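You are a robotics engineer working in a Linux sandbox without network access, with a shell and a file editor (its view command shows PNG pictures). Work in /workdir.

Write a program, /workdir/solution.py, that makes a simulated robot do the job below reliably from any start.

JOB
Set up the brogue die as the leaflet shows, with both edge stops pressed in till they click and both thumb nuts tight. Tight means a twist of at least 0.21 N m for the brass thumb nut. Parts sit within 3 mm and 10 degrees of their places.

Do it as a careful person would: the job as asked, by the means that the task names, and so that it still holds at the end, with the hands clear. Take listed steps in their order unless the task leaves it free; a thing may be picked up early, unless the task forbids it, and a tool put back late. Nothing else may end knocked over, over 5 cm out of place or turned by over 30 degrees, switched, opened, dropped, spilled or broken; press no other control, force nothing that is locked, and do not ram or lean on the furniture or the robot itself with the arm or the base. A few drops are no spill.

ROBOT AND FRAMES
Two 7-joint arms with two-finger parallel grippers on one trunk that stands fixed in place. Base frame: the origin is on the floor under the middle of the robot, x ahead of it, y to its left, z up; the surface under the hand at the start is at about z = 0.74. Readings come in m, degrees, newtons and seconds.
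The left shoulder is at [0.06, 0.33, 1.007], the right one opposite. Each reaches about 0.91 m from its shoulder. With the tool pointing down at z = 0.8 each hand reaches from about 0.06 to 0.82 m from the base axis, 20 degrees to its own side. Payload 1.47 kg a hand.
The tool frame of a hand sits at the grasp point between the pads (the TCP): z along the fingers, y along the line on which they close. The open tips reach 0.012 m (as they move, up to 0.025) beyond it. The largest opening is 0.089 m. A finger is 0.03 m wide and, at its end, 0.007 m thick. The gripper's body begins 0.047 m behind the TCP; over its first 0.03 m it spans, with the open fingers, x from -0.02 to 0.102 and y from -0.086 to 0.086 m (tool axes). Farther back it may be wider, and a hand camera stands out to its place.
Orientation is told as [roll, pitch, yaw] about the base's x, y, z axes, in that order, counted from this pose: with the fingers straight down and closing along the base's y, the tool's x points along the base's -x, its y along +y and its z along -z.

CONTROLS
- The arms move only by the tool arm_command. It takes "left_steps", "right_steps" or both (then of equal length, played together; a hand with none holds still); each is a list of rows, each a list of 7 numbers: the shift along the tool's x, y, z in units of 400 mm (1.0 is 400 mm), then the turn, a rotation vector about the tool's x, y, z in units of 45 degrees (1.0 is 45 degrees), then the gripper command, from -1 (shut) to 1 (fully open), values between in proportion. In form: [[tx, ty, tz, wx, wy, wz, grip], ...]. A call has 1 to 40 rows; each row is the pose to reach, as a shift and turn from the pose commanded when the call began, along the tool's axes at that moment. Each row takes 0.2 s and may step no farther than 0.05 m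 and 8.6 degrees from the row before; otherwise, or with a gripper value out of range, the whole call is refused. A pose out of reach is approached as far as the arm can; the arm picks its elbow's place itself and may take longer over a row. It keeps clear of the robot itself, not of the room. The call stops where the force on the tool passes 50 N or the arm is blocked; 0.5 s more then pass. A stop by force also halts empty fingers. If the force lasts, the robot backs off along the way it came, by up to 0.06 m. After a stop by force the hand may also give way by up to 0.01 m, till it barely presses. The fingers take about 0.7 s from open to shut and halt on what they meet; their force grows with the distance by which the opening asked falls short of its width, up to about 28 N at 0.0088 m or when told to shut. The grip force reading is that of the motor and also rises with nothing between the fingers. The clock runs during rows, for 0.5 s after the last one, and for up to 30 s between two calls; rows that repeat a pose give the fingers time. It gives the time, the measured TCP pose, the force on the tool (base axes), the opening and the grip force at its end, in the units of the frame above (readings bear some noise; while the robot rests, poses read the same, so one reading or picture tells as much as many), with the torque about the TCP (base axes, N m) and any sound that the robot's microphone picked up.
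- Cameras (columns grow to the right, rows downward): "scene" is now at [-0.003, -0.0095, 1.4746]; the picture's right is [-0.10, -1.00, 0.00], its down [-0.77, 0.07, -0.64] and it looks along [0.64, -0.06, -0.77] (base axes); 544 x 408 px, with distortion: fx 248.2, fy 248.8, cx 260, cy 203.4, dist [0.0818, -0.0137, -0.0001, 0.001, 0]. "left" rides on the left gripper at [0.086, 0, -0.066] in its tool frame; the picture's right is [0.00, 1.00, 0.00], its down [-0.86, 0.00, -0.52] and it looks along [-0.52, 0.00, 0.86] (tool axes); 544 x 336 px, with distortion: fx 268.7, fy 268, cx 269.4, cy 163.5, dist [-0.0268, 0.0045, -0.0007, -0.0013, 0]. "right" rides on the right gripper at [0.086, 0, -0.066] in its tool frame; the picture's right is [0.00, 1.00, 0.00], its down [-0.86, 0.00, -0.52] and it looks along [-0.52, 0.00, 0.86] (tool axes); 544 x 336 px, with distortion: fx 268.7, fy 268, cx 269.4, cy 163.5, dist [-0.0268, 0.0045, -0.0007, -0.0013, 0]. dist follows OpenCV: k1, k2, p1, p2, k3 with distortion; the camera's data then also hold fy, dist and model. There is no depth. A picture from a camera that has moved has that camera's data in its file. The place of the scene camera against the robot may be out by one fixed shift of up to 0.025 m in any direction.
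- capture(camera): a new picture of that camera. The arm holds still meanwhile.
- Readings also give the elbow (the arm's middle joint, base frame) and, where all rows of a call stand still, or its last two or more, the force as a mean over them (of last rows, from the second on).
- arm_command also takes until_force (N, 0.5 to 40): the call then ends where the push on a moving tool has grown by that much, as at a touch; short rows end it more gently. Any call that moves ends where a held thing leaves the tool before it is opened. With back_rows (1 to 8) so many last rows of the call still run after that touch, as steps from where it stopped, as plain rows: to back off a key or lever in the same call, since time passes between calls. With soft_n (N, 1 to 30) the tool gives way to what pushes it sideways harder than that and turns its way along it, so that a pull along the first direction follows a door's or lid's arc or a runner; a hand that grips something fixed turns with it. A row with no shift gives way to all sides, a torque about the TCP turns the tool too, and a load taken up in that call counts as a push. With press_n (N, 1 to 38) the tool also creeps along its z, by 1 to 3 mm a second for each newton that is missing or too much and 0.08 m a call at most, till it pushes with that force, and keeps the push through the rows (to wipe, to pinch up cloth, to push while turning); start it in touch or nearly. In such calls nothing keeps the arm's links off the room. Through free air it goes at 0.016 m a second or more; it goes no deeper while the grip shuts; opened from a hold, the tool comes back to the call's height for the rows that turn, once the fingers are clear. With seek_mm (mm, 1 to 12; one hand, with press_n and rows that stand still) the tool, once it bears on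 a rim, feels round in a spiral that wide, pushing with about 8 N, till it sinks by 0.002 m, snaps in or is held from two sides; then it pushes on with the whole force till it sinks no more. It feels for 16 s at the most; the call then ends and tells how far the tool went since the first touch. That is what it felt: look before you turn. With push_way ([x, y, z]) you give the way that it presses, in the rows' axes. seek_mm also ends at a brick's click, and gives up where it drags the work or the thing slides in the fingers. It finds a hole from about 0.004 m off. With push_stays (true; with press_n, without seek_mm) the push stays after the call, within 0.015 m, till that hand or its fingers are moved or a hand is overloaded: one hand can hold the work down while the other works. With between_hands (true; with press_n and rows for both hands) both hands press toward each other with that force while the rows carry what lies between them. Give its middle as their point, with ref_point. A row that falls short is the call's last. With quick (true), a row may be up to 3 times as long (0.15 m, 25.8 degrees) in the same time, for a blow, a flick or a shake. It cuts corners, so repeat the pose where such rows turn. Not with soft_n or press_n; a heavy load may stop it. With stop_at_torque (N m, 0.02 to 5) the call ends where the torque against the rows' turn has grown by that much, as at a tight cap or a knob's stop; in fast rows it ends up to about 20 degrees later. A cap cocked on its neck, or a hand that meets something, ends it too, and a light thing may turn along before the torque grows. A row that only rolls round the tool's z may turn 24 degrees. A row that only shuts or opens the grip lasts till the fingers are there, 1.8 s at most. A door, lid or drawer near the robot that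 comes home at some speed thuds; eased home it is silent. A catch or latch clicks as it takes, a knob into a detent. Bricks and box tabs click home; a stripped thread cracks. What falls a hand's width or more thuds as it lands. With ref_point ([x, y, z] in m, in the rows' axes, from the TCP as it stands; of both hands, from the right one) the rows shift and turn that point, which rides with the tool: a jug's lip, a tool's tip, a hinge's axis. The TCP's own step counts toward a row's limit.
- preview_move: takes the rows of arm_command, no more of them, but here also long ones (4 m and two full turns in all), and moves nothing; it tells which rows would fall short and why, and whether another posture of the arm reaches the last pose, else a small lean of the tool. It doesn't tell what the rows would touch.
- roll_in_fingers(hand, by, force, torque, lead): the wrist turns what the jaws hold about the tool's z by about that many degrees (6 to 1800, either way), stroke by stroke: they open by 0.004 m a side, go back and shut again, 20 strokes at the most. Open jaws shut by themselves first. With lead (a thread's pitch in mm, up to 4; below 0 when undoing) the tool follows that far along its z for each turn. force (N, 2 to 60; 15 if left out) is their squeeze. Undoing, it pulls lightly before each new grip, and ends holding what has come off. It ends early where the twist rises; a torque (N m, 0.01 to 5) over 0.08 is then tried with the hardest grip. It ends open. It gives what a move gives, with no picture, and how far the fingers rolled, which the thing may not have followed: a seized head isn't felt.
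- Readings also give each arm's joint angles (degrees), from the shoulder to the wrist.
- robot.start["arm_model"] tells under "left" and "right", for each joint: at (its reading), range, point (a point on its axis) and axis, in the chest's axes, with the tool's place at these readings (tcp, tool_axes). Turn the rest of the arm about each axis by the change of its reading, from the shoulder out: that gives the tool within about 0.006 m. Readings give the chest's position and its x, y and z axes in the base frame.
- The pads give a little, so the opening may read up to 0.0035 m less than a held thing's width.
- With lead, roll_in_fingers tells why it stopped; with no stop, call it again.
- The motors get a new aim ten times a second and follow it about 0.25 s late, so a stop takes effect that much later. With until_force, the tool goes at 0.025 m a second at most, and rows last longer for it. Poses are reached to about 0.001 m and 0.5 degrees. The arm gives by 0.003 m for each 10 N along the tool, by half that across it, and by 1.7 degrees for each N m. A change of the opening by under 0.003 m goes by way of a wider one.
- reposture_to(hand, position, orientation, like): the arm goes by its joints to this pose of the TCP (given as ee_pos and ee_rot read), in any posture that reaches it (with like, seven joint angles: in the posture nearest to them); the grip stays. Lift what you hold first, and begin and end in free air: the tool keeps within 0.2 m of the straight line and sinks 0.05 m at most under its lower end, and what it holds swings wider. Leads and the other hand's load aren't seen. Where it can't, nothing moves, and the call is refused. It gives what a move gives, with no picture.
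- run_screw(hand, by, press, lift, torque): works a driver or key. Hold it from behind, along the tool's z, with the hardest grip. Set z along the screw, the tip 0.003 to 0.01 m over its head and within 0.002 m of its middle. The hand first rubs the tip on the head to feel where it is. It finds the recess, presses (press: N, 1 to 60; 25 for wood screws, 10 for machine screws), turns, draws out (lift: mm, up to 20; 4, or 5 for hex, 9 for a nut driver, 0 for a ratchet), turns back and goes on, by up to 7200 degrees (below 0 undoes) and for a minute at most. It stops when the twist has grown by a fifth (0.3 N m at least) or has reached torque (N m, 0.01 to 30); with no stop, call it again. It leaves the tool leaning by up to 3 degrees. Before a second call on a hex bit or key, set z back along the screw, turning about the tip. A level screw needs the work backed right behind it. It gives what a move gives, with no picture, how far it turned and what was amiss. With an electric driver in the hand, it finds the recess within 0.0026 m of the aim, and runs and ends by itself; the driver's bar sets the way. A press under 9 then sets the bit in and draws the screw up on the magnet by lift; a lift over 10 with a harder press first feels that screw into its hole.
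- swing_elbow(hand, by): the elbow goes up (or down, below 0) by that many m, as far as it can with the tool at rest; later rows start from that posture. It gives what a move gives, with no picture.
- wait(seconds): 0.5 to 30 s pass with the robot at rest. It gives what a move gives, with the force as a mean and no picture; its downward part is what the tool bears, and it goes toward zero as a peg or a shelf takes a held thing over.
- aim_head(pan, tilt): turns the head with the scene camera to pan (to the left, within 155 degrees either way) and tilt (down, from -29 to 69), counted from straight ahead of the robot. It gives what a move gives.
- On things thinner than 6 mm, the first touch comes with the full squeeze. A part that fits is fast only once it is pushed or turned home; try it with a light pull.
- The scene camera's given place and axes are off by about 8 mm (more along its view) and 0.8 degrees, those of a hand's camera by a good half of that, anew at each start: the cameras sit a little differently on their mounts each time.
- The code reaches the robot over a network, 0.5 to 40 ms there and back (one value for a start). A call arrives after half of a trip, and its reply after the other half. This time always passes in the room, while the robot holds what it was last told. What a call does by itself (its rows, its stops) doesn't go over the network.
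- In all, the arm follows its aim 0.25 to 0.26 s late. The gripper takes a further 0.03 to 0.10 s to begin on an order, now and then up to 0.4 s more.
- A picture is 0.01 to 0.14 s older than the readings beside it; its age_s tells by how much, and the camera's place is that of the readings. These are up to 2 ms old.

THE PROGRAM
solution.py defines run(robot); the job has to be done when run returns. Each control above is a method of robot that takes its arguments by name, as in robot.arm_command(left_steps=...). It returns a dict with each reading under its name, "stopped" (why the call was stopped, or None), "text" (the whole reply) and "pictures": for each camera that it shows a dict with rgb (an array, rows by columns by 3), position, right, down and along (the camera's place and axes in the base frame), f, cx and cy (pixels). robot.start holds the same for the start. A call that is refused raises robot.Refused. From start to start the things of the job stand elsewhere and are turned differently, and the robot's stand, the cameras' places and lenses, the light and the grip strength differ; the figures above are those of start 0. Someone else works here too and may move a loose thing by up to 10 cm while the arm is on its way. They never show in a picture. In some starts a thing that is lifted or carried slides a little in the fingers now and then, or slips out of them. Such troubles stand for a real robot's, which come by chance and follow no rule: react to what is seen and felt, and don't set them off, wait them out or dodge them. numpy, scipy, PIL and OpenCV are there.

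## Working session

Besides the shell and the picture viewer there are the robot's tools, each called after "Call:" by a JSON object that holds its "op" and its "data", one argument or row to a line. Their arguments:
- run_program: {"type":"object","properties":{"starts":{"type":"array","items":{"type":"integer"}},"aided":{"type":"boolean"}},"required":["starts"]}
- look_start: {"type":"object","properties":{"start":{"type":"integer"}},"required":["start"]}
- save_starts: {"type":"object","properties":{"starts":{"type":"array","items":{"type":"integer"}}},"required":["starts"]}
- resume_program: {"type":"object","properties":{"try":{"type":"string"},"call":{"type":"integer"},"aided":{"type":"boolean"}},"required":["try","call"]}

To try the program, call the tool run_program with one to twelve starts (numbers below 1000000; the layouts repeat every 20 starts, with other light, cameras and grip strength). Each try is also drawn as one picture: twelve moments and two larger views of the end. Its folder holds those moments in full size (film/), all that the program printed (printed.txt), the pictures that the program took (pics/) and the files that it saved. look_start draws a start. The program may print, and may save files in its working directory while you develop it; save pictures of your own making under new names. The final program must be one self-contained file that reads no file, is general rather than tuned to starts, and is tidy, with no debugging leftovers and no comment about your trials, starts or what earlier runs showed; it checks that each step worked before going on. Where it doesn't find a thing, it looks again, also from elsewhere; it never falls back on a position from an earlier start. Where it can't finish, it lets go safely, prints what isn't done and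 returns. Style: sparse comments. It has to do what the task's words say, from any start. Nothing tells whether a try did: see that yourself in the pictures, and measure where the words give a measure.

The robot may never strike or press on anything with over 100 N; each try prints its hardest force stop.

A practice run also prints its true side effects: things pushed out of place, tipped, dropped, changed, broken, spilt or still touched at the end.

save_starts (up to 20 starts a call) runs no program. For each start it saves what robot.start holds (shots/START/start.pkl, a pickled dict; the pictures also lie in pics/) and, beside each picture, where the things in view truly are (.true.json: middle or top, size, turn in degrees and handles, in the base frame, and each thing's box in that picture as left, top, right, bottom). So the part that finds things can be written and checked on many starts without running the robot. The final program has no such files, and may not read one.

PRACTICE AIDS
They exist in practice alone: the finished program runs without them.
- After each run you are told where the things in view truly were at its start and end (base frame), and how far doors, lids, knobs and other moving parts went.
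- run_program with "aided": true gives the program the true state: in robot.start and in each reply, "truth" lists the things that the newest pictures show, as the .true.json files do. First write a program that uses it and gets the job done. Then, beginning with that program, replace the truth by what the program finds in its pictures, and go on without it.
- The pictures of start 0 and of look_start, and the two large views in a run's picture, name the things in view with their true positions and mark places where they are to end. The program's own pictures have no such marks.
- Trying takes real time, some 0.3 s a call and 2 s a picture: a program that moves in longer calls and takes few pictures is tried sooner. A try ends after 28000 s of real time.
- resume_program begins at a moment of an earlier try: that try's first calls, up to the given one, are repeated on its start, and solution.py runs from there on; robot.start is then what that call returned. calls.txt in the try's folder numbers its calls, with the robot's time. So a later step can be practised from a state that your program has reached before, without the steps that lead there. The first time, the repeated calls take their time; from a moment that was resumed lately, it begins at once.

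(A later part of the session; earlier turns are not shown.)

```bash
cd /workdir; wc -l src/*; cat dev/build.sh; cat src/a_head.py src/b_view.py
```

```text
    221 src/a_head.py
    157 src/b_view.py
     96 src/c_arm.py
    337 src/c_sight.py
    236 src/d_arm.py
    146 src/e_plan.py
    310 src/f_job.py
      0 src/old
     67 src/x7.py
     42 src/z_dbg.py
      9 src/z_end.py
   1621 total
cd /workdir/src; cat "$@" > ../solution.py
"""Sets up the brogue die as its leaflet shows: punches, edge stops, springs, stripper plate, thumb nuts."""
import re
from contextlib import suppress
from dataclasses import dataclass
from functools import lru_cache
from itertools import permutations, product

import cv2
import numpy as np
from scipy.optimize import least_squares
from scipy.spatial.transform import Rotation

MM = 1e-3
UP = np.array([0.0, 0.0, 1.0])
OPEN = 89 * MM
PAD_HALF = 15
BENCH_Z = 0.74
CRUISE_Z = BENCH_Z + 105 * MM
TWIST = 0.33
PITCH = 1.25
SEEN = 0.45
SLANT_DOUBT = 0.05
MISS_DOUBT = 0.12
SPARE_TRIES = 10

# The kit in mm, from the middle of the die's top face; x points away from the robot.
BENCH, BOARD, SPRING_TOP, PLATE_TOP, THREAD_START, STUD_TOP = -36, -22, 28, 36, 43, 51
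LEAFLET_X = 150
SMALL_HOLES = [(x, y) for x in (13, -13) for y in (-44, 0, 44)]
LARGE_HOLES = [(0, y) for y in (-66, -22, 22, 66)]
DIAMOND_HOLES = [(0, -88), (0, 88)]
STOP_HOLES = [(37, 66), (37, -66)]
STUDS = [(0, -115), (0, 115)]
DIE_PATTERN = np.array([(*p, 0, r) for holes, r in ((SMALL_HOLES, 4.6), (LARGE_HOLES, 6.1), (STOP_HOLES, 4.0))
                        for p in holes]) * MM
PLATE_PATTERN = np.array([(*p, 0, r) for holes, r in ((SMALL_HOLES, 3.5), (LARGE_HOLES, 5.3), (DIAMOND_HOLES, 5.6),
                                                      (STUDS, 5.3)) for p in holes]) * MM
# Fixed blocks: x range, y range, top.
BLOCKS = {"board": (-170, 130, -360, 360, BOARD), "die": (-36, 51, -135, 135, 0), "rack": (-120, 40, 160, 345, -14),
          "holder": (25, 65, -322, -198, -10), "left bearer": (-148, -92, 97, 103, -12),
          "right bearer": (-148, -92, -103, -97, -12), "next board": (-175, 150, -900, -394, -31),
          "next kit": (-175, 150, -900, -404, -5), "shoe": (-175, 200, -900, -620, 150)}


@dataclass(frozen=True)
class Kind:
    """A kind of part; lengths in mm, angles in degrees."""
    name: str
    colour: str
    profile: tuple       # (height, half width) from the foot up
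    anchors: tuple       # heights at which it is gripped: standing, lying
    bite: float          # how far the fingers reach past that point
    seats: list
    headings: tuple = (0,)           # of the hand at the seat, against the die
    leans: tuple = (35, 30, 40, 25)  # of the hand at the seat, the best first
    entry: float = 0     # height of its foot where it first meets its seat
    depth: float = 9     # how far it is led in from there
    snag: float = 5      # how far it must get to be past all on which it can catch
    home: float = -14.5  # height of its foot once seated
    store: tuple = ()    # the holes of the rack or holder that are made for it
    socket: float = 8    # how deep those are
    flats: int = 0       # angle between the ways in which it can be gripped, if it is not round
    fringe: float = 0    # width of the dark or knurled rim that does not show its colour

    @property
    def drab(self):
        return self.colour in ("steel", "black")

    @property
    def length(self):
        return self.profile[-1][0] * MM

    @property
    def thickness(self):
        return 2 * max(r for _, r in self.profile) * MM

    def width(self, height):
        return 2 * np.interp(height, *zip(*self.profile)) * MM


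def punch(shank, tip):
    return (0, shank - 1.5), (1.5, shank), (35, shank), (39, tip), (49, tip)


ANY_HEADING = tuple(range(-90, 91, 15))
SMALL = Kind("small punch", "steel", punch(4.25, 2), (30, 29), 8, SMALL_HOLES,
             store=((-95, 230), (-95, 318), (-40, 186), (-40, 274), (15, 230), (15, 274)))
LARGE = Kind("large punch", "gold", punch(5.75, 3.75), (30, 27), 8, LARGE_HOLES,
             store=((-95, 274), (-40, 230), (15, 186), (15, 318)))
DIAMOND = Kind("diamond punch", "black", punch(5.5, 2.75), (44, 27), 6, DIAMOND_HOLES, headings=(-45, 45),
               store=((-95, 186), (-40, 318)), flats=90)
STOP = Kind("edge stop", "gold", ((0, 3.75), (11.9, 3.75), (12, 6.5), (54, 6.5)), (45, 38), 9, STOP_HOLES,
            home=-12, store=((45, -228), (45, -292)), socket=12)
SPRING = Kind("spring", "red", ((0, 10.5), (28, 10.5)), (20, 18), 9, STUDS, ANY_HEADING, (35, 25, 45, 15, 55),
              entry=STUD_TOP, depth=25, snag=21, home=0, fringe=0.7)
PLATE = Kind("stripper plate", "blue", ((0, 28), (8, 28)), (4, 4), 9, [(0, 0)], (-90, 90), (10, 0, 20, 30),
             entry=STUD_TOP, depth=STUD_TOP - SPRING_TOP, snag=20, home=SPRING_TOP, flats=180)
NUT = Kind("thumb nut", "gold", ((0, 9), (4.4, 9), (4.5, 15), (16, 15)), (10, 10), 8, STUDS, ANY_HEADING,
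           (25, 15, 35, 45, 0, 55), entry=STUD_TOP, depth=STUD_TOP - THREAD_START, home=THREAD_START, fringe=1.2)
PUNCHES = (SMALL, LARGE, DIAMOND)
LEAFLET_ORDER = (*PUNCHES, STOP, SPRING, PLATE, NUT)


class Failed(Exception):
    """A step that could not be done."""


class Mishap(Exception):
    """A move that went wrong and can be tried again."""


def unit(v):
    return np.asarray(v, float) / np.maximum(np.linalg.norm(v, axis=-1, keepdims=True), 1e-12)


def ramp(value, low, high):
    return np.clip((value - low) / (high - low), 0, 1)


def spin(vector):
    """Rotation matrix of a rotation vector in degrees."""
    return cv2.Rodrigues(np.radians(np.asarray(vector, float)))[0]


def angle(axes, other):
    return Rotation.from_matrix(axes.T @ other).as_rotvec(degrees=True)


def wrap(degrees, period=360):
    return (degrees + period / 2) % period - period / 2


def bearing(v):
    return np.degrees(np.arctan2(v[1], v[0]))


def apart(a, b):
    """Level distance."""
    return np.linalg.norm((a - b)[..., :2], axis=-1)


def tool(heading, lean=0.0):
    """Tool axes with the camera towards `heading` and the fingers leaning that way from straight down."""
    return spin(UP * heading) @ spin([0, -lean, 0]) @ np.diag([1.0, -1.0, -1.0])


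def heading_of(axes):
    return bearing(axes[:, 1]) + 90


class Frame:
    def __init__(self, origin, axes):
        self.origin, self.axes = np.array(origin, float), np.array(axes, float)

    def __mul__(self, inner):
        return Frame(self.world(inner.origin), self.axes @ inner.axes)

    @property
    def yaw(self):
        return bearing(self.axes[:, 0])

    def world(self, points):
        return self.origin + np.asarray(points) @ self.axes.T

    def local(self, points):
        return (np.asarray(points) - self.origin) @ self.axes

    def at(self, x, y, z=0.0):
        return self.world(np.array([x, y, z]) * MM)

    def within(self, x, y, z, turn=0.0):
        """The frame at that place in this one, turned about its z."""
        return Frame(self.at(x, y, z), self.axes @ spin(UP * turn))

    def moved(self, shift, turn=(0, 0, 0)):
        """Shifted by mm and turned by degrees, both in the base frame."""
        return Frame(self.origin + np.asarray(shift) * MM, spin(turn) @ self.axes)

    def raised(self, mm):
        return self.moved(UP * mm)


@dataclass(eq=False)
class Part:
    kind: Kind
    frame: Frame          # at its foot, z along its axis
    state: str = "loose"  # or "stored", "seated"
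    score: float = 0

    @classmethod
    def along(cls, kind, middle, axis, score):
        axis = -axis if kind is SPRING and axis[2] < 0 else axis
        axes = spin(UP * bearing(axis)) @ spin([0, np.degrees(np.arccos(np.clip(axis[2], -1, 1))), 0])
        return cls(kind, Frame(middle - axis * kind.length / 2, axes), score=score)

    @property
    def middle(self):
        return self.frame.world(UP * self.kind.length / 2)

    @property
    def tilt(self):
        return np.degrees(np.arccos(np.clip(self.frame.axes[2, 2], -1, 1)))

    @property
    def stands(self):
        return self.tilt < 10

    def rings(self):
        """Its surface as rings of points, from the foot up."""
        angles = np.linspace(0, 2 * np.pi, 20, endpoint=False)
        ring = np.c_[np.cos(angles), np.sin(angles)]
        if self.kind.flats:
            ring = np.array([(1, 1), (-1, 1), (-1, -1), (1, -1)]) * [131 / 28 if self.kind is PLATE else 1, 1]
        return self.frame.world([np.c_[ring * r, np.full(len(ring), z)] * MM for z, r in self.kind.profile])

    def pieces(self):
        """Its body as convex pieces."""
        rings = self.rings()
        return zip(rings, rings[1:])


class View:
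    """A hand camera's picture; `mount` is the camera's shift (mm) and turn (degrees) from its `place` on the hand."""

    def __init__(self, picture, hand, place, mount, opening, wood):
        self.rgb, self.hand, self.opening, self.wood = np.asarray(picture["rgb"]), hand, opening, wood
        u, _, v = np.linalg.svd(np.array([picture[k] for k in ("right", "down", "along")], float).T)
        self.given = hand.world(place), u @ v
        self.matrix = np.array([[picture["f"], 0, picture["cx"]],
                                [0, picture.get("fy", picture["f"]), picture["cy"]], [0, 0, 1.0]])
        self.dist = np.array(picture.get("dist", np.zeros(5)), float)
        self.remount(mount)

    def remount(self, mount):
        position, axes = self.given
        self.position = position + axes @ mount[:3] * MM
        self.axes = axes @ spin(mount[3:])
        return self

    def pixels(self, points):
        q = (np.asarray(points, float) - self.position) @ self.axes
        depth = np.maximum(q[..., 2], 1e-3)
        x, y = np.clip(q[..., 0] / depth, -1.7, 1.7), np.clip(q[..., 1] / depth, -1.3, 1.3)
        k1, k2, p1, p2, k3 = self.dist
        r = x * x + y * y
        gain = 1 + r * (k1 + r * (k2 + r * k3))
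        x, y = x * gain + 2 * p1 * x * y + p2 * (r + 2 * x * x), y * gain + p1 * (r + 2 * y * y) + 2 * p2 * x * y
        return np.stack([x, y], -1) * np.diag(self.matrix)[:2] + self.matrix[:2, 2]

    def rays(self, pixels):
        flat = cv2.undistortPoints(np.asarray(pixels, float).reshape(-1, 1, 2), self.matrix, self.dist)[:, 0]
        return np.c_[flat, np.ones(len(flat))] @ self.axes.T

    def on_level(self, pixels, z):
        rays = self.rays(pixels)
        return self.position + rays * (z - self.position[2]) / np.minimum(rays[:, 2:], -1e-3)

    def sees(self, points, margin=3):
        pixels = self.pixels(points)
        return np.all((pixels > margin) & (pixels < np.array(self.rgb.shape[1::-1]) - 1 - margin), -1)

    def sample(self, points, image=None):
        """Colours (or values of `image`) at a two-dimensional array of points."""
        image = self.rgb.astype(np.float32) if image is None else image
        return cv2.remap(image, self.pixels(points).astype(np.float32), None, cv2.INTER_CUBIC)


def is_blue(rgb):
    rgb = np.asarray(rgb, float)
    return (rgb[..., 2] > 1.5 * rgb[..., 0] + 8) & (rgb[..., 2] > 1.2 * rgb[..., 1])


def find_pattern(view, pattern, z, blue):
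    """Rough frame of the hole pattern in a level face that is blue, or is not."""
    grey = view.rgb.max(2).astype(np.float32)
    middle = view.on_level(view.matrix[:2, 2], z)[0]
    steps = np.arange(-400, 400) * MM
    grid = middle + np.stack(np.meshgrid(steps, steps, [0.0], indexing="ij"), -1)[:, :, 0]
    top = cv2.GaussianBlur(view.sample(grid, grey), (0, 0), 0.8)
    face = cv2.morphologyEx(top, cv2.MORPH_CLOSE, cv2.getStructuringElement(cv2.MORPH_ELLIPSE, (19, 19)))
    dark = (top < 0.72 * face) & (face > 30) & view.sees(grid)
    _, _, stats, centres = cv2.connectedComponentsWithStats(dark.astype(np.uint8))
    keep = (stats[:, 4] > 15) & (stats[:, 4] < 220) & (stats[:, 4] > 0.45 * stats[:, 2] * stats[:, 3])
    spots = middle + np.c_[centres[keep][:, ::-1] - 400, np.zeros(keep.sum())] * MM
    if len(spots) < 7:
        return None
    around = np.array([spin(UP * a)[:, 0] * 9 * MM for a in range(0, 360, 45)])
    spots = spots[is_blue(np.median(view.sample(spots[:, None] + around), 1)) == blue]
    best, best_score = None, 6.0
    for a, b in permutations(spots, 2):
        if abs(np.linalg.norm(b - a) - 44 * MM) > 3 * MM:
            continue
        for y in (-44, 0, 44):
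            frame = Frame((a + b) / 2 - unit(b - a) * y * MM, spin(UP * (bearing(b - a) - 90)))
            gaps = np.linalg.norm(frame.world(pattern[:, :3])[:, None] - spots, axis=2).min(1)
            score = np.maximum(0, 1 - (gaps / (5 * MM)) ** 2).sum() + 0.01 * frame.axes[0, 0]
            if score > best_score:
                best, best_score = frame, score
    return best


def hole_centre(view, grey, centre, radius, reach):
    """The middle of the level round hole near `centre`, from its rim; None where it is not seen whole."""
    angles = np.linspace(0, 2 * np.pi, 32, endpoint=False)
    spokes = np.c_[np.cos(angles), np.sin(angles), np.zeros(32)]
    design = np.c_[spokes[:, :2], np.ones(32)]
    for span in (min(reach + MM, radius - 0.5 * MM), 1.5 * MM):
        radii = np.arange(radius - span, radius + span, 0.1 * MM)
        points = centre + spokes[:, None] * radii[None, :, None]
        if not view.sees(points).all():
            return None
        profile = view.sample(points, grey)
        rise = np.gradient(cv2.GaussianBlur(profile, (15, 1), 2.5), axis=1)
        rim, good = radii[rise.argmax(1)], rise.max(1) > 0.25 * np.median(rise.max(1))
        for _ in range(4):
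            if good.sum() < 20:
                return None
            fit = np.linalg.lstsq(design[good], rim[good], rcond=None)[0]
            miss = np.abs(design @ fit - rim)
            good &= miss < max(0.3 * MM, 2.5 * np.median(miss))
        centre = centre + [fit[0], fit[1], 0]
    clear = np.median(profile[:, 0]) < 0.8 * np.median(profile[:, -1])
    if clear and (miss < 0.5 * MM).sum() >= 24 and abs(fit[2] - radius) < 0.7 * MM:
        return centre
    return None


def measure_holes(view, frame, pattern, reach=1.5 * MM):
    """Pattern points that are seen as open holes, and their pixels."""
    grey = view.rgb.max(2).astype(np.float32)
    found = [(hole[:3], hole_centre(view, grey, frame.world(hole[:3]), hole[3], reach)) for hole in pattern]
    found = [(point, view.pixels(centre)) for point, centre in found if centre is not None]
    return np.array([p for p, _ in found]).reshape(-1, 3), np.array([q for _, q in found]).reshape(-1, 2)


def solve_mount(views, frames, patterns):
    """The camera's mount error, and the frames of the patterns that it saw from several poses."""
    mount, count = np.zeros(6), len(frames)

    def unpack(v):
        shifts = v[6:6 + 4 * count].reshape(-1, 4)
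        return v[:6], [f.moved(s[:3], UP * s[3]) for f, s in zip(frames, shifts)], v[6 + 4 * count:].reshape(-1, 3)

    def misses(v, sightings):
        mount, placed, jitter = unpack(v)
        parts = [v[:3] / 40, v[3:6] / 8, v[6:6 + 4 * count] / 1000, jitter.ravel() / 2]
        for i, k, points, pixels in sightings:
            parts.append((views[i].remount(mount).pixels(placed[k].world(points) + jitter[i] * MM) - pixels).ravel())
        return np.concatenate(parts)

    v, placed = np.zeros(6 + 4 * count + 3 * len(views)), frames
    for rough in (True, False, False):
        sightings = []
        for i, view in enumerate(views):
            for k, (pattern, blue) in enumerate(patterns):
                guess = placed[k]
                if rough:
                    guess = find_pattern(view, pattern, guess.origin[2], blue)
                    if guess is None or np.linalg.norm(guess.origin - placed[k].origin) > 18 * MM:
                        continue
                    guess = Frame(guess.origin, placed[k].axes).moved([0, 0, 0], UP * wrap(guess.yaw - placed[k].yaw, 180))
                points, pixels = measure_holes(view.remount(mount), guess, pattern, 2 * MM if rough else MM)
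                if len(points) >= 3:
                    sightings.append((i, k, points, pixels))
        if len({s[0] for s in sightings}) < 3:
            return None
        fit = least_squares(misses, v, args=(sightings,), loss="soft_l1", f_scale=0.25)
        v = fit.x
        mount, placed, jitter = unpack(v)
    dbg("mount", np.round(v[:6], 2), [(np.round(f.origin * 1e3, 2), round(f.yaw, 2)) for f in placed], "med", round(np.median(np.abs(fit.fun)), 3), sum(len(s[2]) for s in sightings), "jit", np.abs(jitter).max().round(2))
    return (mount, placed) if np.median(np.abs(fit.fun)) < 0.4 else None


def tip_reach(opening):
    """How far the finger tips stand beyond the TCP, mm."""
    return np.interp(opening / MM, [30, 56, 75, 89], [24.3, 21.6, 17.5, 12])

wc: src/old: Is a directory
```

```bash
cd /workdir; cat src/c_sight.py
```

```text
def wood_colour(views, die):
    """The board's colour in this camera, against which all colours are judged."""
    points = die.world(np.array([[(x, y, BOARD) for y in range(-100, 101, 5)] for x in (-70, -60, -50, 70, 80)]) * MM)
    return np.median(np.concatenate([view.sample(points)[view.sees(points)] for view in views]), 0)


def disc(size):
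    return cv2.getStructuringElement(cv2.MORPH_ELLIPSE, (size, size))


def likeness(view, colour):
    """How much each pixel looks like that colour, from 0 to 1. Steel and black are told from what is round them."""
    rgb = cv2.GaussianBlur(view.rgb.astype(np.float32), (0, 0), 0.6)
    logs = np.log((rgb + 4) / (view.wood + 4))
    green, blue = logs[..., 1] - logs[..., 0], logs[..., 2] - logs[..., 0]
    glare = ramp(rgb[..., 1], 210, 230) * ramp(rgb[..., 1] - rgb[..., 2], 40, 65)
    gold = np.maximum(glare, ramp(2.3 * green - blue, 0.15, 0.45) * ramp(-blue, 0.15, 0.45))
    red = ramp(-green, 0.3, 0.7) * ramp(blue - green, -0.5, -0.2)
    plain = (1 - gold) * (1 - red) * ramp(blue, 1.5, 1.1)
    if colour in ("gold", "red"):
        return gold if colour == "gold" else red
    ground = cv2.medianBlur(view.rgb, 35 if colour == "steel" else 61) + 4.0
    tint = np.log(ground[..., 2] / ground[..., 0] * (view.wood[0] + 4) / (view.wood[2] + 4))
    shade = np.log(ground.max(2) / (rgb.max(2) + 4))
    # On wood only the hue counts, as a shadow would pass for a part.
    on_wood, off_wood = ramp(blue - tint, 0.1, 0.22), ramp(tint, 0.25, 0.45)
    if colour == "black":
        return plain * np.maximum(on_wood * ramp(shade, 0.2, 0.5), ramp(shade, 0.9 - 0.55 * off_wood, 1.3 - 0.55 * off_wood))
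    on_blue = ramp(tint - blue, 0.3, 0.5) * (tint > 1.1)
    steel = np.max([on_wood, off_wood * ramp(np.abs(shade), 0.07, 0.25), on_blue], 0)
    return cv2.morphologyEx(plain * steel, cv2.MORPH_CLOSE, disc(5))


def outline(kind, middles, axes, eye, sunk):
    """Silhouette points of the kind at many poses, their outward normals and the length that each stands for."""
    knots, radii = np.array(kind.profile, float).T * MM
    radii = radii * (1.08 if kind.flats else 1)
    step = (kind.length - sunk) / 10
    heights = sunk + step * (np.arange(20) // 2 + 0.5)
    axes, sight = axes[:, None], unit(middles - eye)[:, None]
    side = unit(np.cross(axes + 1e-6, sight))
    sides = side * np.resize([1, -1], (20, 1))
    flanks = sides * np.interp(heights, knots, radii)[:, None] + axes * heights[:, None]

    turn = np.radians(np.arange(15, 360, 30))[:, None]
    facing = (axes * sight).sum(-1, keepdims=True)
    ways = np.abs(facing) * side * np.cos(turn) + np.cross(sight, side) * np.sin(turn)
    along = (unit(ways) * axes).sum(-1, keepdims=True)
    knots = np.maximum(knots, sunk)
    rim = (along * knots + np.sqrt(1.000001 - along ** 2) * radii).argmax(-1)
    spokes = side * np.cos(turn) + np.sign(facing) * np.cross(axes, side) * np.sin(turn)
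    ends = spokes * radii[rim, None] + axes * knots[rim, None]

    points = np.concatenate([flanks, ends], 1) + middles[:, None] - axes * kind.length / 2
    lengths = np.c_[np.sqrt(1.000001 - facing[:, 0] ** 2) * np.full(20, step),
                    np.linalg.norm(ways, axis=-1) * radii[rim] * np.pi / 6]
    normals = np.concatenate([sides, unit(ways)], 1)
    return points - normals * kind.fringe * MM, normals, lengths


def climb(rate, start, spread, rounds=10):
    """Cross-entropy search for the best-rated vector near `start`."""
    random, spread = np.random.default_rng(0), np.array(spread, float)
    for _ in range(rounds):
        trials = start + random.normal(size=(100, len(start))) * spread
        trials[0] = start
        elite = trials[np.argsort(rate(trials))[-10:]]
        start, spread = elite.mean(0), 0.3 * spread + 0.7 * elite.std(0)
    return start, rate(start[None])[0]


class Relief:
    """Heights in mm over the bench, in cells of 1 mm in the die's frame."""
    CORNER, SIZE = np.array([-450, -750]), np.array([800, 1300])

    def __init__(self, die):
        self.die, self.heights = die, np.full(self.SIZE, BENCH, np.float32)

    def cells(self, points):
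        local = self.die.local(points) / MM
        return np.clip(np.rint(local[..., :2] - self.CORNER).astype(np.int32), 0, self.SIZE - 1), local[..., 2]

    def add(self, points):
        """Raises the cells under a convex body to its top."""
        cells, z = self.cells(np.reshape(points, (-1, 3)))
        low, high = cells.min(0), cells.max(0) + 1
        mask = cv2.fillConvexPoly(np.zeros(high - low, np.uint8), cv2.convexHull((cells - low)[:, ::-1].copy()), 1)
        patch = self.heights[low[0]:high[0], low[1]:high[1]]
        patch[mask > 0] = np.maximum(patch[mask > 0], z.max())

    def widened(self, mm):
        wide = Relief(self.die)
        wide.heights = (cv2.dilate if mm > 0 else cv2.erode)(self.heights, disc(2 * abs(mm) + 1))
        return wide

    def gaps(self, points):
        """How far the points are above it, mm."""
        cells, z = self.cells(points)
        return z - self.heights[cells[..., 0], cells[..., 1]]

    def hit(self, view, pixels, lift):
        """Where the pixels' rays come down to `lift` over it."""
        points = np.stack([view.on_level(pixels, self.die.at(0, 0, z)[2] + lift) for z in range(36, BENCH - 3, -2)])
        return points[(self.gaps(points) * MM <= lift + 0.1 * MM).argmax(0), np.arange(len(pixels))]


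class Scene:
    """The die's frame, the fixed things round it, and the parts as last seen."""

    def __init__(self, die):
        self.die, self.parts = die, []
        self.misses = []  # parts as they were believed to lie when the fingers missed them

    def of(self, kind, *states):
        return [part for part in self.parts if part.kind is kind and (not states or part.state in states)]

    def occupant(self, hole, without=None):
        return any(part is not without and part.state != "loose" and part.kind.store and
                   apart(part.frame.origin, self.die.at(*hole)) < 3 * MM for part in self.parts)

    def free_seats(self, kind):
        taken = [part.frame.origin for part in self.of(kind, "seated")]
        return [seat for seat in kind.seats if all(apart(point, self.die.at(*seat)) > 3 * MM for point in taken)]

    def home(self, kind, seat):
        return self.die.within(*seat, kind.home, kind.headings[0] if kind.flats else 0)

    def sockets(self, kind, without):
        """The ways in which a part of the kind can stand in a free hole or on a free stud."""
        for host in [host for host in PUNCHES if host.thickness >= kind.thickness] if kind in PUNCHES else [kind]:
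            for seat in self.free_seats(host):
                yield Part(kind, self.home(host, seat), "seated" if host is kind and kind is not STOP else "loose")
                if kind is SPRING:
                    yield Part(kind, self.home(kind, seat).raised(PLATE_TOP))
            for hole in host.store:
                if not self.occupant(hole, without):
                    yield Part(kind, self.die.within(*hole, BOARD), "stored")

    def doubt(self, part):
        return MISS_DOUBT * sum(miss.kind is part.kind and apart(miss.middle, part.middle) < 8 * MM
                                for miss in self.misses)

    def box(self, x0, x1, y0, y1, top, bottom=BENCH):
        corners = (x0, y0), (x1, y0), (x1, y1), (x0, y1)
        return self.die.world(np.array([[(*corner, z) for corner in corners] for z in (bottom, top)]) * MM)

    def studs(self):
        return [self.box(x - 4, x + 4, y - 4, y + 4, STUD_TOP, 0) for x, y in STUDS]

    def ground(self, without=None):
        """What a part can lie on."""
        relief = Relief(self.die)
        for block in BLOCKS.values():
            relief.add(self.box(*block))
        for plate in self.of(PLATE):
            if plate is not without:
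                relief.add(plate.rings())
        return relief

    def obstacles(self, without=None):
        relief = self.ground(without)
        for body in self.studs() + [piece for part in self.parts if part is not without for piece in part.pieces()]:
            relief.add(body)
        foot = max([LEAFLET_X] + [self.die.local(part.middle)[0] / MM + 24 for part in self.parts])
        for x in range(0, 100, 4):
            relief.add(self.box(foot + x, 350, -330, 330, BENCH + 3.7 * (x + 4)))
        return relief

    def clear_pixels(self, view, kind, without):
        """The pixels that show neither the fingers nor a known thing that could pass for the kind."""
        mask = np.ones(view.rgb.shape[:2], np.uint8)

        def cover(points):
            points = np.reshape(points, (-1, 3))
            if view.sees(points, -40).any():
                cv2.fillConvexPoly(mask, cv2.convexHull(np.rint(view.pixels(points)).astype(np.int32)), 0)

        y, z = view.opening / 2, tip_reach(view.opening) * MM
        for sign in (1, -1):
            cover(view.hand.world(list(product((-16 * MM, 16 * MM), (sign * (y - MM), sign * (y + 9 * MM)),
                                               (z - 42 * MM, z + MM)))))
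            cover(view.hand.world(list(product((-16 * MM, 16 * MM), (sign * y, sign * (y + 34 * MM)),
                                               (-50 * MM, z - 28 * MM)))))
        hidden = PUNCHES if self.of(PLATE, "seated") else ()
        for part in self.parts:
            alike = part.kind.colour == kind.colour or kind.drab and part.kind is not PLATE
            for piece in part.pieces() if alike and part is not without and part.kind not in hidden else ():
                cover(piece)
        # Side faces are dark, and the die's front bears a yellow label.
        blocks = [self.box(-36, -35, -50, 50, 0, BOARD)]
        if kind.drab:
            for stud in self.studs():
                cover(stud)
            blocks = [self.box(*BLOCKS[name], BOARD) for name in ("die", "rack", "holder")]
            blocks += [self.box(*BLOCKS["board"])] + [plate.rings() for plate in self.of(PLATE)]
        for block in blocks:
            for a, b in zip(block.swapaxes(0, 1), np.roll(block.swapaxes(0, 1), -1, 0)):
                if np.cross(b[0] - a[0], UP) @ (view.position - a[0]) > 0:
                    posts = np.linspace(a, b, 9)
                    for piece in zip(posts, posts[1:]):
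                        cover(piece)
        return cv2.erode(mask, disc(3))


class Finder:
    """Fits the silhouette of one kind of part to some pictures. `without` is the known part that may be the one."""

    def __init__(self, scene, kind, views, without=None):
        self.scene, self.kind, self.views, self.without = scene, kind, views, without
        self.ground = scene.ground(without).widened(-2)
        self.maps = [np.dstack([likeness(view, kind.colour), scene.clear_pixels(view, kind, without),
                                cv2.GaussianBlur(np.log(view.rgb[..., ::2] + 12.0), (0, 0), 0.6)]).astype(np.float32)
                     for view in views]

    def rate(self, poses, sunk=0.0, offsets=(0.8, 2.0)):
        """Likeness just inside the silhouette less that just outside; poses are rows of middle and axis."""
        total, seen, whole = 0, 0, 0
        for view, image in zip(self.views, self.maps):
            points, normals, lengths = outline(self.kind, poses[:, :3], unit(poses[:, 3:]), view.position, sunk)
            for offset in offsets:
                inner, outer = (view.sample(points + normals * side * offset * MM, image) for side in (-1, 1))
                weights = lengths * np.clip(inner[..., 1] * outer[..., 1], 0, 1)
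                contrast = inner[..., 0] - outer[..., 0]
                if self.kind.drab and offset < 1:
                    tangents = np.cross(unit(points - view.position), normals) * offset * MM
                    across = np.linalg.norm((inner - outer)[..., 2:], axis=-1)
                    along = np.linalg.norm((view.sample(points + tangents, image)
                                            - view.sample(points - tangents, image))[..., 2:], axis=-1)
                    contrast = 1.3 * (across - along) / (across + along + 0.1) * (0.4 + 0.6 * inner[..., 0])
                total += (weights * contrast).sum(1)
                seen, whole = seen + weights.sum(1), whole + lengths.sum(1)
        return total / np.maximum(seen, 0.65 * whole)

    def bore(self, poses):
        """How dark the middle of the nearer end is against the face round it."""
        axes, turn = unit(poses[:, None, 3:]), np.radians(np.arange(0, 360, 45))[:, None]
        side = unit(np.cross(axes + 1e-6, UP))
        spokes, total = side * np.cos(turn) + np.cross(axes, side) * np.sin(turn), 0
        for view, image in zip(self.views, self.maps):
            facing = np.sign((axes * (view.position - poses[:, None, :3])).sum(-1, keepdims=True))
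            end = poses[:, None, :3] + axes * facing * self.kind.length / 2
            inner, outer = (view.sample(end + spokes * radius * MM, image)[..., 2] for radius in (2.5, 5.5))
            total += ramp(outer - inner, 0, 0.5).mean(1)
        return total / len(self.views)

    def fit(self, poses):
        poses = self.resting(poses)
        return 0.75 * self.rate(poses) + 0.25 * self.bore(poses) if self.kind is NUT else self.rate(poses)

    def score(self, part):
        sunk = max(0, -self.ground.gaps(part.frame.origin)) * MM if part.tilt < 10 else 0
        return self.rate(np.r_[part.middle, part.frame.axes[:, 2]][None], sunk, (1.5, 2.5))[0]

    def resting(self, poses):
        """The poses, raised or lowered till they touch what is under them."""
        heights = np.unique(np.r_[np.array(self.kind.profile)[:, 0], np.arange(0, self.kind.length / MM, 4)])
        axes = unit(poses[:, 3:])
        side = unit(np.cross(axes + [1e-6, 0, 0], UP))
        spokes = np.stack([side, -side, np.cross(axes, side), np.cross(side, axes)], 1)[:, :, None]
        points = (poses[:, None, None, :3] + axes[:, None, None] * (heights[:, None] * MM - self.kind.length / 2)
                  + spokes * self.kind.width(heights)[:, None] / 2)
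        return np.c_[poses[:, :3] - UP * self.ground.gaps(points).min((1, 2))[:, None] * MM, axes]

    def guesses(self, near, radius):
        """Standing and lying poses behind the pixels of the part's colour."""
        lying = [spin(UP * a)[:, 0] for a in range(0, 180 if self.kind is SPRING else 360, 15)]
        poses = [np.zeros((0, 6))]
        for view, image in zip(self.views, self.maps):
            cores = cv2.blur(image[..., 0] * image[..., 1], (3, 3)) > 0.6
            pixels = np.argwhere(cores[::3, ::3])[:, ::-1] * 3.0
            for axes, lift in ((lying, self.kind.thickness / 2), ([UP, -UP][:1 + (self.kind is NUT)], self.kind.length / 2)):
                middles = self.ground.hit(view, pixels, lift) if len(pixels) else np.zeros((0, 3))
                x, y, _ = self.scene.die.local(middles).T / MM
                keep = (apart(middles, near) < radius) & (x < 215) & (y > -420) & (y < 400)
                poses += [np.c_[middles[keep], np.tile(axis, (keep.sum(), 1))] for axis in axes]
        return np.concatenate(poses)

    def fits(self, near, radius):
        """The best-fitting poses and their scores. A slanting one takes two pictures to tell."""
        poses, fits = self.guesses(near, radius), []
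        if not len(poses):
            return fits
        batches = np.array_split(poses, len(poses) // 3000 + 1)
        scores = np.concatenate([self.rate(batch, offsets=(2.5,)) for batch in batches])

        def refine(start, spread, rounds, doubt=0.0):
            pose, score = climb(self.fit, start, [2 * MM, 2 * MM, 0, *spread], rounds)
            overturned = self.kind is NUT and unit(pose[3:])[2] < 0.3
            fits.append((self.resting(pose[None])[0], score - doubt - 2 * SLANT_DOUBT * overturned))

        while scores.max() > 0.15 and len(fits) < 20:
            start = poses[scores.argmax()]
            scores[(np.linalg.norm(poses[:, :3] - start[:3], axis=1) < 9 * MM) & (poses[:, 3:] @ start[3:] > 0.8)] = 0
            refine(start, np.array([0.12, 0.12, 0]) * (start[5] == 0), 7)
        for start, _ in sorted(fits, key=lambda fit: -fit[1])[:3 * (len(self.views) > 1)]:
            for way in (1, -1):
                refine(start * [1, 1, 1, way, way, way], [0.3, 0.3, 0.3], 16, SLANT_DOUBT)
        if fits and self.kind is NUT and len(self.views) > 1:
            middle = max(fits, key=lambda fit: fit[1])[0][:3]
            for turn in range(0, 360, 60):
                refine(np.r_[middle, spin(UP * turn) @ unit([1, 0, 1])], [0.2, 0.2, 0.2], 12, SLANT_DOUBT)
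        return fits

    def find(self, near, radius):
        """The parts within `radius` of `near`, the likeliest first."""
        found = [Part.along(self.kind, pose[:3], unit(pose[3:]), score) for pose, score in self.fits(near, radius)]
        for part in self.scene.sockets(self.kind, self.without):
            if apart(part.middle, near) < radius:
                part.score = 1.15 * self.score(part)
                found.append(part)
        for part in found:
            part.score -= self.scene.doubt(part)
        parts = []
        for part in sorted(found, key=lambda part: -part.score):
            if all(apart(part.middle, other.middle) > 16 * MM for other in parts):
                parts.append(part)
        return parts


def find_plate(views, die):
    """The stripper plate, from its holes."""
    for top, first in product((-4, -14, -28, 8, 22, PLATE_TOP, 46), views):
        frame = find_pattern(first, PLATE_PATTERN, die.at(0, 0, top)[2], True)
        for _ in range(3 if frame else 0):
            sightings = [(view, *measure_holes(view, frame, PLATE_PATTERN, 2.5 * MM)) for view in views]
            if sum(len(points) for _, points, _ in sightings) < 6:
                break
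            fit = least_squares(lambda v: np.concatenate(
                [(view.pixels(frame.moved(v[:3], v[3:]).world(points)) - pixels).ravel()
                 for view, points, pixels in sightings] + [v[3:5] / 8]), np.zeros(6), loss="soft_l1", f_scale=0.3)
            frame = frame.moved(fit.x[:3], fit.x[3:])
        else:
            if frame and np.median(np.abs(fit.fun)) < 0.4:
                return [Part(PLATE, frame.within(0, 0, -PLATE.length / MM, 90), score=1)]
    return []
```

```bash
cd /workdir; cat src/d_arm.py src/e_plan.py
```

```text
@lru_cache(maxsize=None)
def hand_points(opening):
    """Points that fill the fingers, and the rest of the hand, in the tool frame."""
    def fill(boxes, step):
        points = np.concatenate([list(product(*[np.linspace(a, b, int(np.ceil((b - a) / step)) + 1) for a, b in box]))
                                 for box in boxes])
        return np.r_[points, points * [1, -1, 1]] * MM

    y, z = opening / MM / 2, tip_reach(opening)
    fingers = [((-PAD_HALF, PAD_HALF), (y, y + 6.5), (z - 38, z)), ((-8, 8), (y + 6.5, y + 12.5), (z - 38, z - 7))]
    rest = [((-8, 8), (y + 6, y + 22), (-47, z - 30)), ((-8, 8), (y + 6, 55 + y / 2), (-47, -30)),
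            ((-20, 20), (0, 60 + y / 2), (-77, -47)), ((20, 102), (0, 20), (-87, -47)),
            ((-42, 42), (0, 30), (-287, -77)), ((-25, 25), (30, 55), (-287, -77))]
    return fill(fingers, 3.5), fill(rest, 12)


class Arm:
    """One arm, moved in the base frame. `aim` is the pose last commanded, from which rows count."""

    def __init__(self, robot, side):
        self.robot, self.side, self.reading = robot, side, robot.start
        self.sign = 1 if side == "left" else -1
        chest = np.array(robot.start["chest axes"]).T
        self.shoulder = robot.start["chest position"] + chest @ robot.start["arm_model"][side]["point"][0]
        self.rest = Frame(self.shoulder + [0.34, self.sign * 0.08, 0.06], tool(0))
        self.camera = self.pose.local(robot.start["pictures"][side]["position"])
        self.mount, self.wood = np.zeros(6), None
        self.aim, self.opening = self.pose, OPEN
        self.load = None  # the held part's foot in the tool frame
        self.clicked = False
        self.other = None

    @property
    def pose(self):
        angles = Rotation.from_euler("xyz", self.reading[self.side + "_ee_rot"], degrees=True)
        return Frame(self.reading[self.side + "_ee_pos"], angles.as_matrix() @ np.diag([-1.0, 1.0, -1.0]))

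    @property
    def width(self):
        return self.reading[self.side + "_grip_width"]

    @property
    def joints(self):
        return np.array(self.reading[self.side + "_joint angles"])

    @property
    def parked(self):
        return np.linalg.norm(self.aim.origin - self.rest.origin) < 20 * MM

    @property
    def stopped(self):
        return self.reading["stopped"] or ""

    def facing(self, point):
        return bearing(point - self.shoulder)

    def stretch(self, pose):
        """Distance from the shoulder to the wrist's middle at this pose."""
        along = pose.axes[:, 2]
        offset = pose.origin - 0.247 * along - self.shoulder
        return np.hypot(offset @ along, np.linalg.norm(offset - (offset @ along) * along) - 0.076)

    def strain(self, pose):
        """How awkward the pose is for this arm; infinite where it is out of reach."""
        stretch, turn = self.stretch(pose), abs(wrap(heading_of(pose.axes) - self.facing(pose.origin)))
        across = -self.sign * pose.origin[1]
        if not 0.25 < stretch < 0.634 or turn > 150 or across > 0.29:
            return np.inf
        return 25 * ramp(stretch, 0.58, 0.634) + 15 * ramp(stretch, 0.38, 0.25) + 30 * ramp(across, 0, 0.29) + turn / 10

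    def rows(self, poses):
        """The poses as rows that count from the aim."""
        grip = 2 * self.opening / OPEN - 1
        return {self.side + "_steps": np.array([[*self.aim.local(pose.origin) / 0.4,
                                                 *angle(self.aim.axes, pose.axes) / 45, grip] for pose in poses]).tolist()}

    def play(self, poses, **options):
        """Runs through the poses; False if the arm was stopped or fell short."""
        for first in range(0, len(poses), 40):
            start, chunk = self.aim, poses[first:first + 40]
            self.reading = self.robot.arm_command(**self.rows(chunk), **options)
            self.aim = chunk[-1]
            trace(self, len(chunk), options)
            self.clicked |= bool(re.search(r"heard.*(snap|click)", self.reading["text"]))
            short = "out of reach" in self.reading["text"]
            if "row's line" in self.stopped:
                way = unit(self.aim.origin - start.origin)
                self.aim = Frame(start.origin + way * (way @ (self.pose.origin - start.origin)), self.aim.axes)
            elif self.stopped or short or "seek_mm" in options:
                self.aim = self.pose
            if self.load is not None and (self.width < 2.5 * MM or "left the tool" in self.stopped):
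                raise Mishap("it slipped out of the fingers")
            if self.stopped or short:
                return False
        return True

    def line(self, start, goal, step=45, turn_step=8):
        """Poses from start to goal that turn the way round which the last joint allows."""
        begin, end = (self.facing(p.origin) + wrap(heading_of(p.axes) - self.facing(p.origin)) for p in (start, goal))
        rest = angle(start.axes, spin(UP * (begin - end)) @ goal.axes)
        turn = np.linalg.norm(start.axes @ rest + UP * (end - begin))
        count = int(max(np.linalg.norm(goal.origin - start.origin) / (step * MM), turn / turn_step)) + 1
        return [Frame(start.origin + (goal.origin - start.origin) * t,
                      spin(UP * (end - begin) * t) @ start.axes @ spin(rest * t))
                for t in np.arange(1, count + 1) / count]

    def move(self, goal, step=45):
        """Goes straight to the goal and comes to rest there."""
        return self.play(self.line(self.aim, goal, step) + [goal] * 2)

    def lower(self, mm, force=8):
        """Goes straight down; False if it touched something."""
        return self.play(self.line(self.aim, self.aim.raised(-mm), 4), until_force=force)

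    def overhead(self, pose, load):
        """The pose, high enough for the hand and its load to pass over everything on the bench."""
        drop = max(32 * MM, 0 if load is None else np.linalg.norm(load) + 3 * MM)
        high = pose.raised(max(0, CRUISE_Z + drop - pose.origin[2]) / MM)
        inward = unit((self.shoulder - pose.origin) * [1, 1, 0])
        return high.moved(inward * np.clip(self.stretch(high) - 0.63, 0, 0.02) / MM)

    def miss(self, goal):
        """How far the load's foot, or else the TCP, is from where it would be at the goal, mm."""
        point = np.zeros(3) if self.load is None else self.load
        return np.linalg.norm(self.pose.world(point) - goal.world(point)) / MM

    def settle(self, goal, tolerance, slant=1.0):
        """Takes out what the arm fell short of the goal."""
        if np.linalg.norm(angle(self.pose.axes, goal.axes)) > slant:
            self.aim = self.pose
        elif self.miss(goal) > tolerance:
            point = np.zeros(3) if self.load is None else self.load
            self.aim = Frame(self.pose.world(point) - self.aim.axes @ point, self.aim.axes)
        else:
            return
        self.move(goal)

    def travel(self, goal, tolerance=3.0):
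        """Goes up, across and down to the goal, the other arm out of the way."""
        if goal is not self.rest:
            self.other.park()
        if self.load is None:
            self.ease()
        for attempt in range(3):
            if attempt:
                self.unfold()
            up, over = self.overhead(self.aim, self.load), self.overhead(goal, self.load)
            poses = []
            for start, end, step in ((self.aim, up, 20), (up, over, 45), (over, goal, 20)):
                if np.linalg.norm(end.origin - start.origin) > 0.1 * MM or not np.allclose(start.axes, end.axes):
                    poses += self.line(start, end, step) + [end]
            if self.play(poses + [goal] * 2):
                self.settle(goal, tolerance)
                if self.miss(goal) < 5:
                    return
        raise Mishap("the arm did not get there")

    def can_follow(self, waypoints):
        self.other.park()
        self.ease()
        poses = [pose for a, b in zip([self.aim] + waypoints, waypoints) for pose in self.line(a, b, 200, 50)]
        try:
            text = self.robot.preview_move(**self.rows(poses))["text"]
            if "every row" not in text: dbg("preview", text[:200].replace("\n", " "))
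            return "every row is in reach" in text
        except self.robot.Refused:
            return True

    def grip(self, opening):
        self.opening = min(opening, OPEN)
        self.play([self.aim] * 2)

    def release(self, opening):
        """Lets go and draws the fingers straight up."""
        self.load = None
        self.grip(opening)
        self.move(self.aim.raised(32), 8)

    def seek(self, mm):
        """Feels round for the hole or stud under the load; True if the load came to be held by it."""
        self.play([self.aim] * 2, press_n=8, seek_mm=mm, push_way=(-UP @ self.aim.axes).tolist())
        return "held from two sides" in self.stopped

    def turn(self, degrees, step, **options):
        """Turns the hand about its own axis, the way a nut tightens."""
        angles = np.linspace(0, degrees, int(abs(degrees) / step) + 2)[1:]
        self.play([self.aim.within(0, 0, 0, turn) for turn in angles], **options)

    def roll(self, degrees):
        """Runs a nut down its thread, and brings the wrist back to the middle of its range."""
        self.reading = self.robot.roll_in_fingers(hand=self.side, by=degrees, torque=TWIST, lead=PITCH)
        self.aim, self.opening = self.pose, self.width
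        trace(self, 0, {})
        self.turn(self.sign * self.joints[6], 15)

    def wring(self):
        """Turns a nut slowly with the hardest grip; True if it took the full twist."""
        self.grip(0)
        self.turn(14, 0.4, stop_at_torque=TWIST)
        return "torque grew" in self.stopped

    def look(self, name=""):
        picture = self.robot.capture(camera=self.side)["pictures"][self.side]
        keep(self, name, picture)
        return View(picture, self.pose, self.camera, self.mount, self.width, self.wood)

    def look_from(self, pose, name=""):
        """A picture from the pose, or from as near to it as the arm gets."""
        self.opening = OPEN
        with suppress(Mishap):
            self.travel(pose)
        return self.look(name)

    def park(self):
        if not self.parked:
            self.travel(self.rest)

    def unfold(self):
        """Takes the posture in which the elbow stays up and the last joint is mid-range."""
        self.move(self.overhead(self.aim, self.load), 20)
        self.move(Frame(self.shoulder + [0.42, 0, 0.04], self.aim.axes))
        front = Frame(self.shoulder + [0.39, 0, 0.02], tool(0))
        try:
            self.reading = self.robot.reposture_to(hand=self.side, position=front.origin.tolist(),
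                                                   orientation=[0.0, 0.0, 180.0], like=[0, 5, 0, 110, 0, 70, 0])
            self.aim = front
            trace(self, -1, {})
        except self.robot.Refused:
            self.move(front)

    def ease(self):
        """Unfolds the arm where its joints have wound up."""
        if np.any(np.abs(self.joints[2::2]) > (60, 85, 125)):
            self.unfold()


@dataclass
class Plan:
    arm: Arm
    part: Part
    spun: Frame      # the part's frame, turned about its axis to face the hand
    target: Frame    # that frame where the part first meets its new place
    hold: Frame      # the hand in that frame
    width: float
    opening: float
    depth: float
    purpose: str     # "seat", "store" or "lay"


def hold_on(down, lean, anchor, bite, width):
    """The hand in a part's frame, the pads' lowest corner `bite` past the anchor in the direction `down`."""
    axes = tool(0, lean)
    sine, _, cosine = down @ axes
    if cosine < 0.3:
        return None
    inset = min(bite / max(2 * abs(sine), 1e-6), PAD_HALF)
    pad = np.sign(sine) * (PAD_HALF - inset), 0, tip_reach(width) - (bite - inset * abs(sine)) / cosine
    return Frame((UP * anchor - axes @ pad) * MM, axes)


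class Planner:
    """Chooses the arm and the grip with which a part gets to its seat, or else to a place from which it can."""

    def __init__(self, scene, arms, part):
        self.scene, self.arms, self.part, self.kind = scene, arms, part, part.kind
        self.relief = scene.obstacles(part)
        self.tight, self.roomy, self.wide = (self.relief.widened(mm) for mm in (1, 5, 8))

    def crowding(self, pose, *openings):
        cost = 0
        for opening in openings:
            fingers, rest = (pose.world(points) for points in hand_points(round(opening, 4)))
            if self.wide.gaps(rest).min() < 3 or self.tight.gaps(fingers).min() < 0.3:
                return np.inf
            cost = max(cost, 15 * (self.roomy.gaps(fingers).min() < 0))
        return cost

    def holds(self, seating):
        """Ways of gripping as cost, width and hold, with the turned part frames that each can be used in."""
        part, kind = self.part, self.kind
        if part.stands or part.tilt > 170 or kind is PLATE:
            groups = [[part.frame.within(0, 0, 0, turn) for turn in range(0, 360, kind.flats or 15)]]
        else:
            groups = [[part.frame.within(0, 0, 0, turn)] for turn in (0, 180)]
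        for frames in groups:
            down = -UP @ frames[0].axes
            slant = np.degrees(np.arctan2(down[0], -down[2]))
            lying = abs(down[0]) > abs(down[2]) and kind is not PLATE
            down = np.sign(down) * ([1, 0, 0] if lying else UP)
            if seating:
                leans = [(4 * rank, lean) for rank, lean in enumerate(kind.leans)]
            else:
                leans = [(abs(lean - 10) / 10, slant + lean) for lean in (-30, -20, -14, 0, 15, 30, 45, 60, 70)]
            if lying or part.tilt > 90:
                deepest = min(kind.thickness / MM / 2 - 0.6, kind.bite)
                anchors = [(abs(shift), kind.anchors[1] + shift) for shift in ((0, -6, -12) if kind.store else (0,))]
            else:
                deepest, anchors = kind.bite, [(0, kind.anchors[0])]
            for (lean_cost, lean), (anchor_cost, anchor), share in product(leans, anchors, (1, 0.75, 0.5)):
                hold = hold_on(down, lean, anchor, deepest * share, kind.width(anchor))
                if hold:
                    yield lean_cost + anchor_cost + 80 * (1 - share), kind.width(anchor), hold, frames

    def choose(self, targets, depth, purpose):
        """The cheapest plan to one of the targets that the arm can follow."""
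        options = []
        for cost, width, hold, frames in self.holds(purpose == "seat"):
            openings = (10, 6) if self.kind.store else (14, 7)
            for arm in self.arms:
                picks = [(arm.strain(frame * hold) + 12 * rank, width + gap * MM, frame)
                         for frame in frames for rank, gap in enumerate(openings)]
                pick = cheapest(picks, lambda opening, frame: self.crowding(frame * hold, opening, width))
                if pick is None:
                    continue
                places = [(arm.strain(target * hold) + 20 * apart(target.origin, self.part.middle), target)
                          for target in targets]
                # The seats of punches and stops leave less room than the margins ask for.
                limit = np.inf if purpose != "seat" else 15 if self.kind.store else 100
                place = cheapest(places, lambda target: min(limit, self.crowding(
                    (target * hold).raised(-depth), width, width + release_gap(self.kind))))
                if place:
                    options.append((cost + pick[0] + place[0] + 20 * arm.parked,
                                    Plan(arm, self.part, pick[2], place[1], hold, width, pick[1], depth, purpose)))
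        tried = []
        for cost, plan in sorted(options, key=lambda option: option[0]):
            arm, pick, place = plan.arm, plan.spun * plan.hold, plan.target * plan.hold
            tried.append(arm)
            if tried.count(arm) > 10:
                continue
            over = [arm.overhead(pose, plan.hold.origin) for pose in (pick, place)]
            fine = arm.can_follow([over[0], pick, over[0], over[1], place.raised(-depth)])
            dbg("plan", purpose, arm.side, "cost %.0f" % cost, _hl(pick), "->", _hl(place), np.round(self.scene.die.local(plan.target.origin) / MM), "open %.1f" % (plan.opening / MM), len(options), fine)
            if fine:
                return plan
        return None

    def free_spots(self):
        """Level places with nothing near."""
        high, low = self.relief.widened(35), self.relief.widened(-22)
        for x, y in product((-250, -210, -140, -90), range(-320, 321, 80)):
            point = self.scene.die.at(x, y, 0)
            if high.gaps(point) == low.gaps(point):
                yield x, y, -low.gaps(point)

    def plan(self, seat):
        die, kind = self.scene.die, self.kind
        if kind is PLATE or self.part.stands and self.scene.doubt(self.part) < 2 * MISS_DOUBT:
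            plan = self.choose([die.within(*seat, kind.entry, turn) for turn in kind.headings], kind.depth, "seat")
            if plan or kind is PLATE:
                return plan
        spots = list(self.free_spots())
        turns = range(-90, 91, 90 if kind.flats else 30)
        if kind.store:
            holes = [hole for hole in kind.store if not self.scene.occupant(hole, self.part)]
            plan = self.choose([die.within(*hole, BOARD + kind.socket, turn) for hole in holes for turn in turns],
                               5, "store")
        else:
            plan = self.choose([die.within(*spot, turn) for spot in spots for turn in turns], 0, "lay")
        if plan:
            return plan
        lying = [Frame([0, 0, kind.thickness / 2], spin([0, slant, 0])) * Frame(-UP * kind.length / 2, np.eye(3))
                 for slant in (90, -90)]
        return self.choose([die.within(*spot, turn) * pose for spot in spots if spot[0] < -200
                            for turn in (-70, 70) for pose in lying], 0, "lay")


def cheapest(options, extra):
    """The option (cost, ...) that is cheapest with its extra cost, which is only worked out where it can matter."""
    best = None
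    for cost, *rest in sorted(options, key=lambda option: option[0]):
        if cost >= (best[0] if best else np.inf):
            break
        cost += extra(*rest)
        if cost < (best[0] if best else np.inf):
            best = cost, *rest
    return best


def release_gap(kind):
    return (3.5 if kind.store else 7) * MM
```

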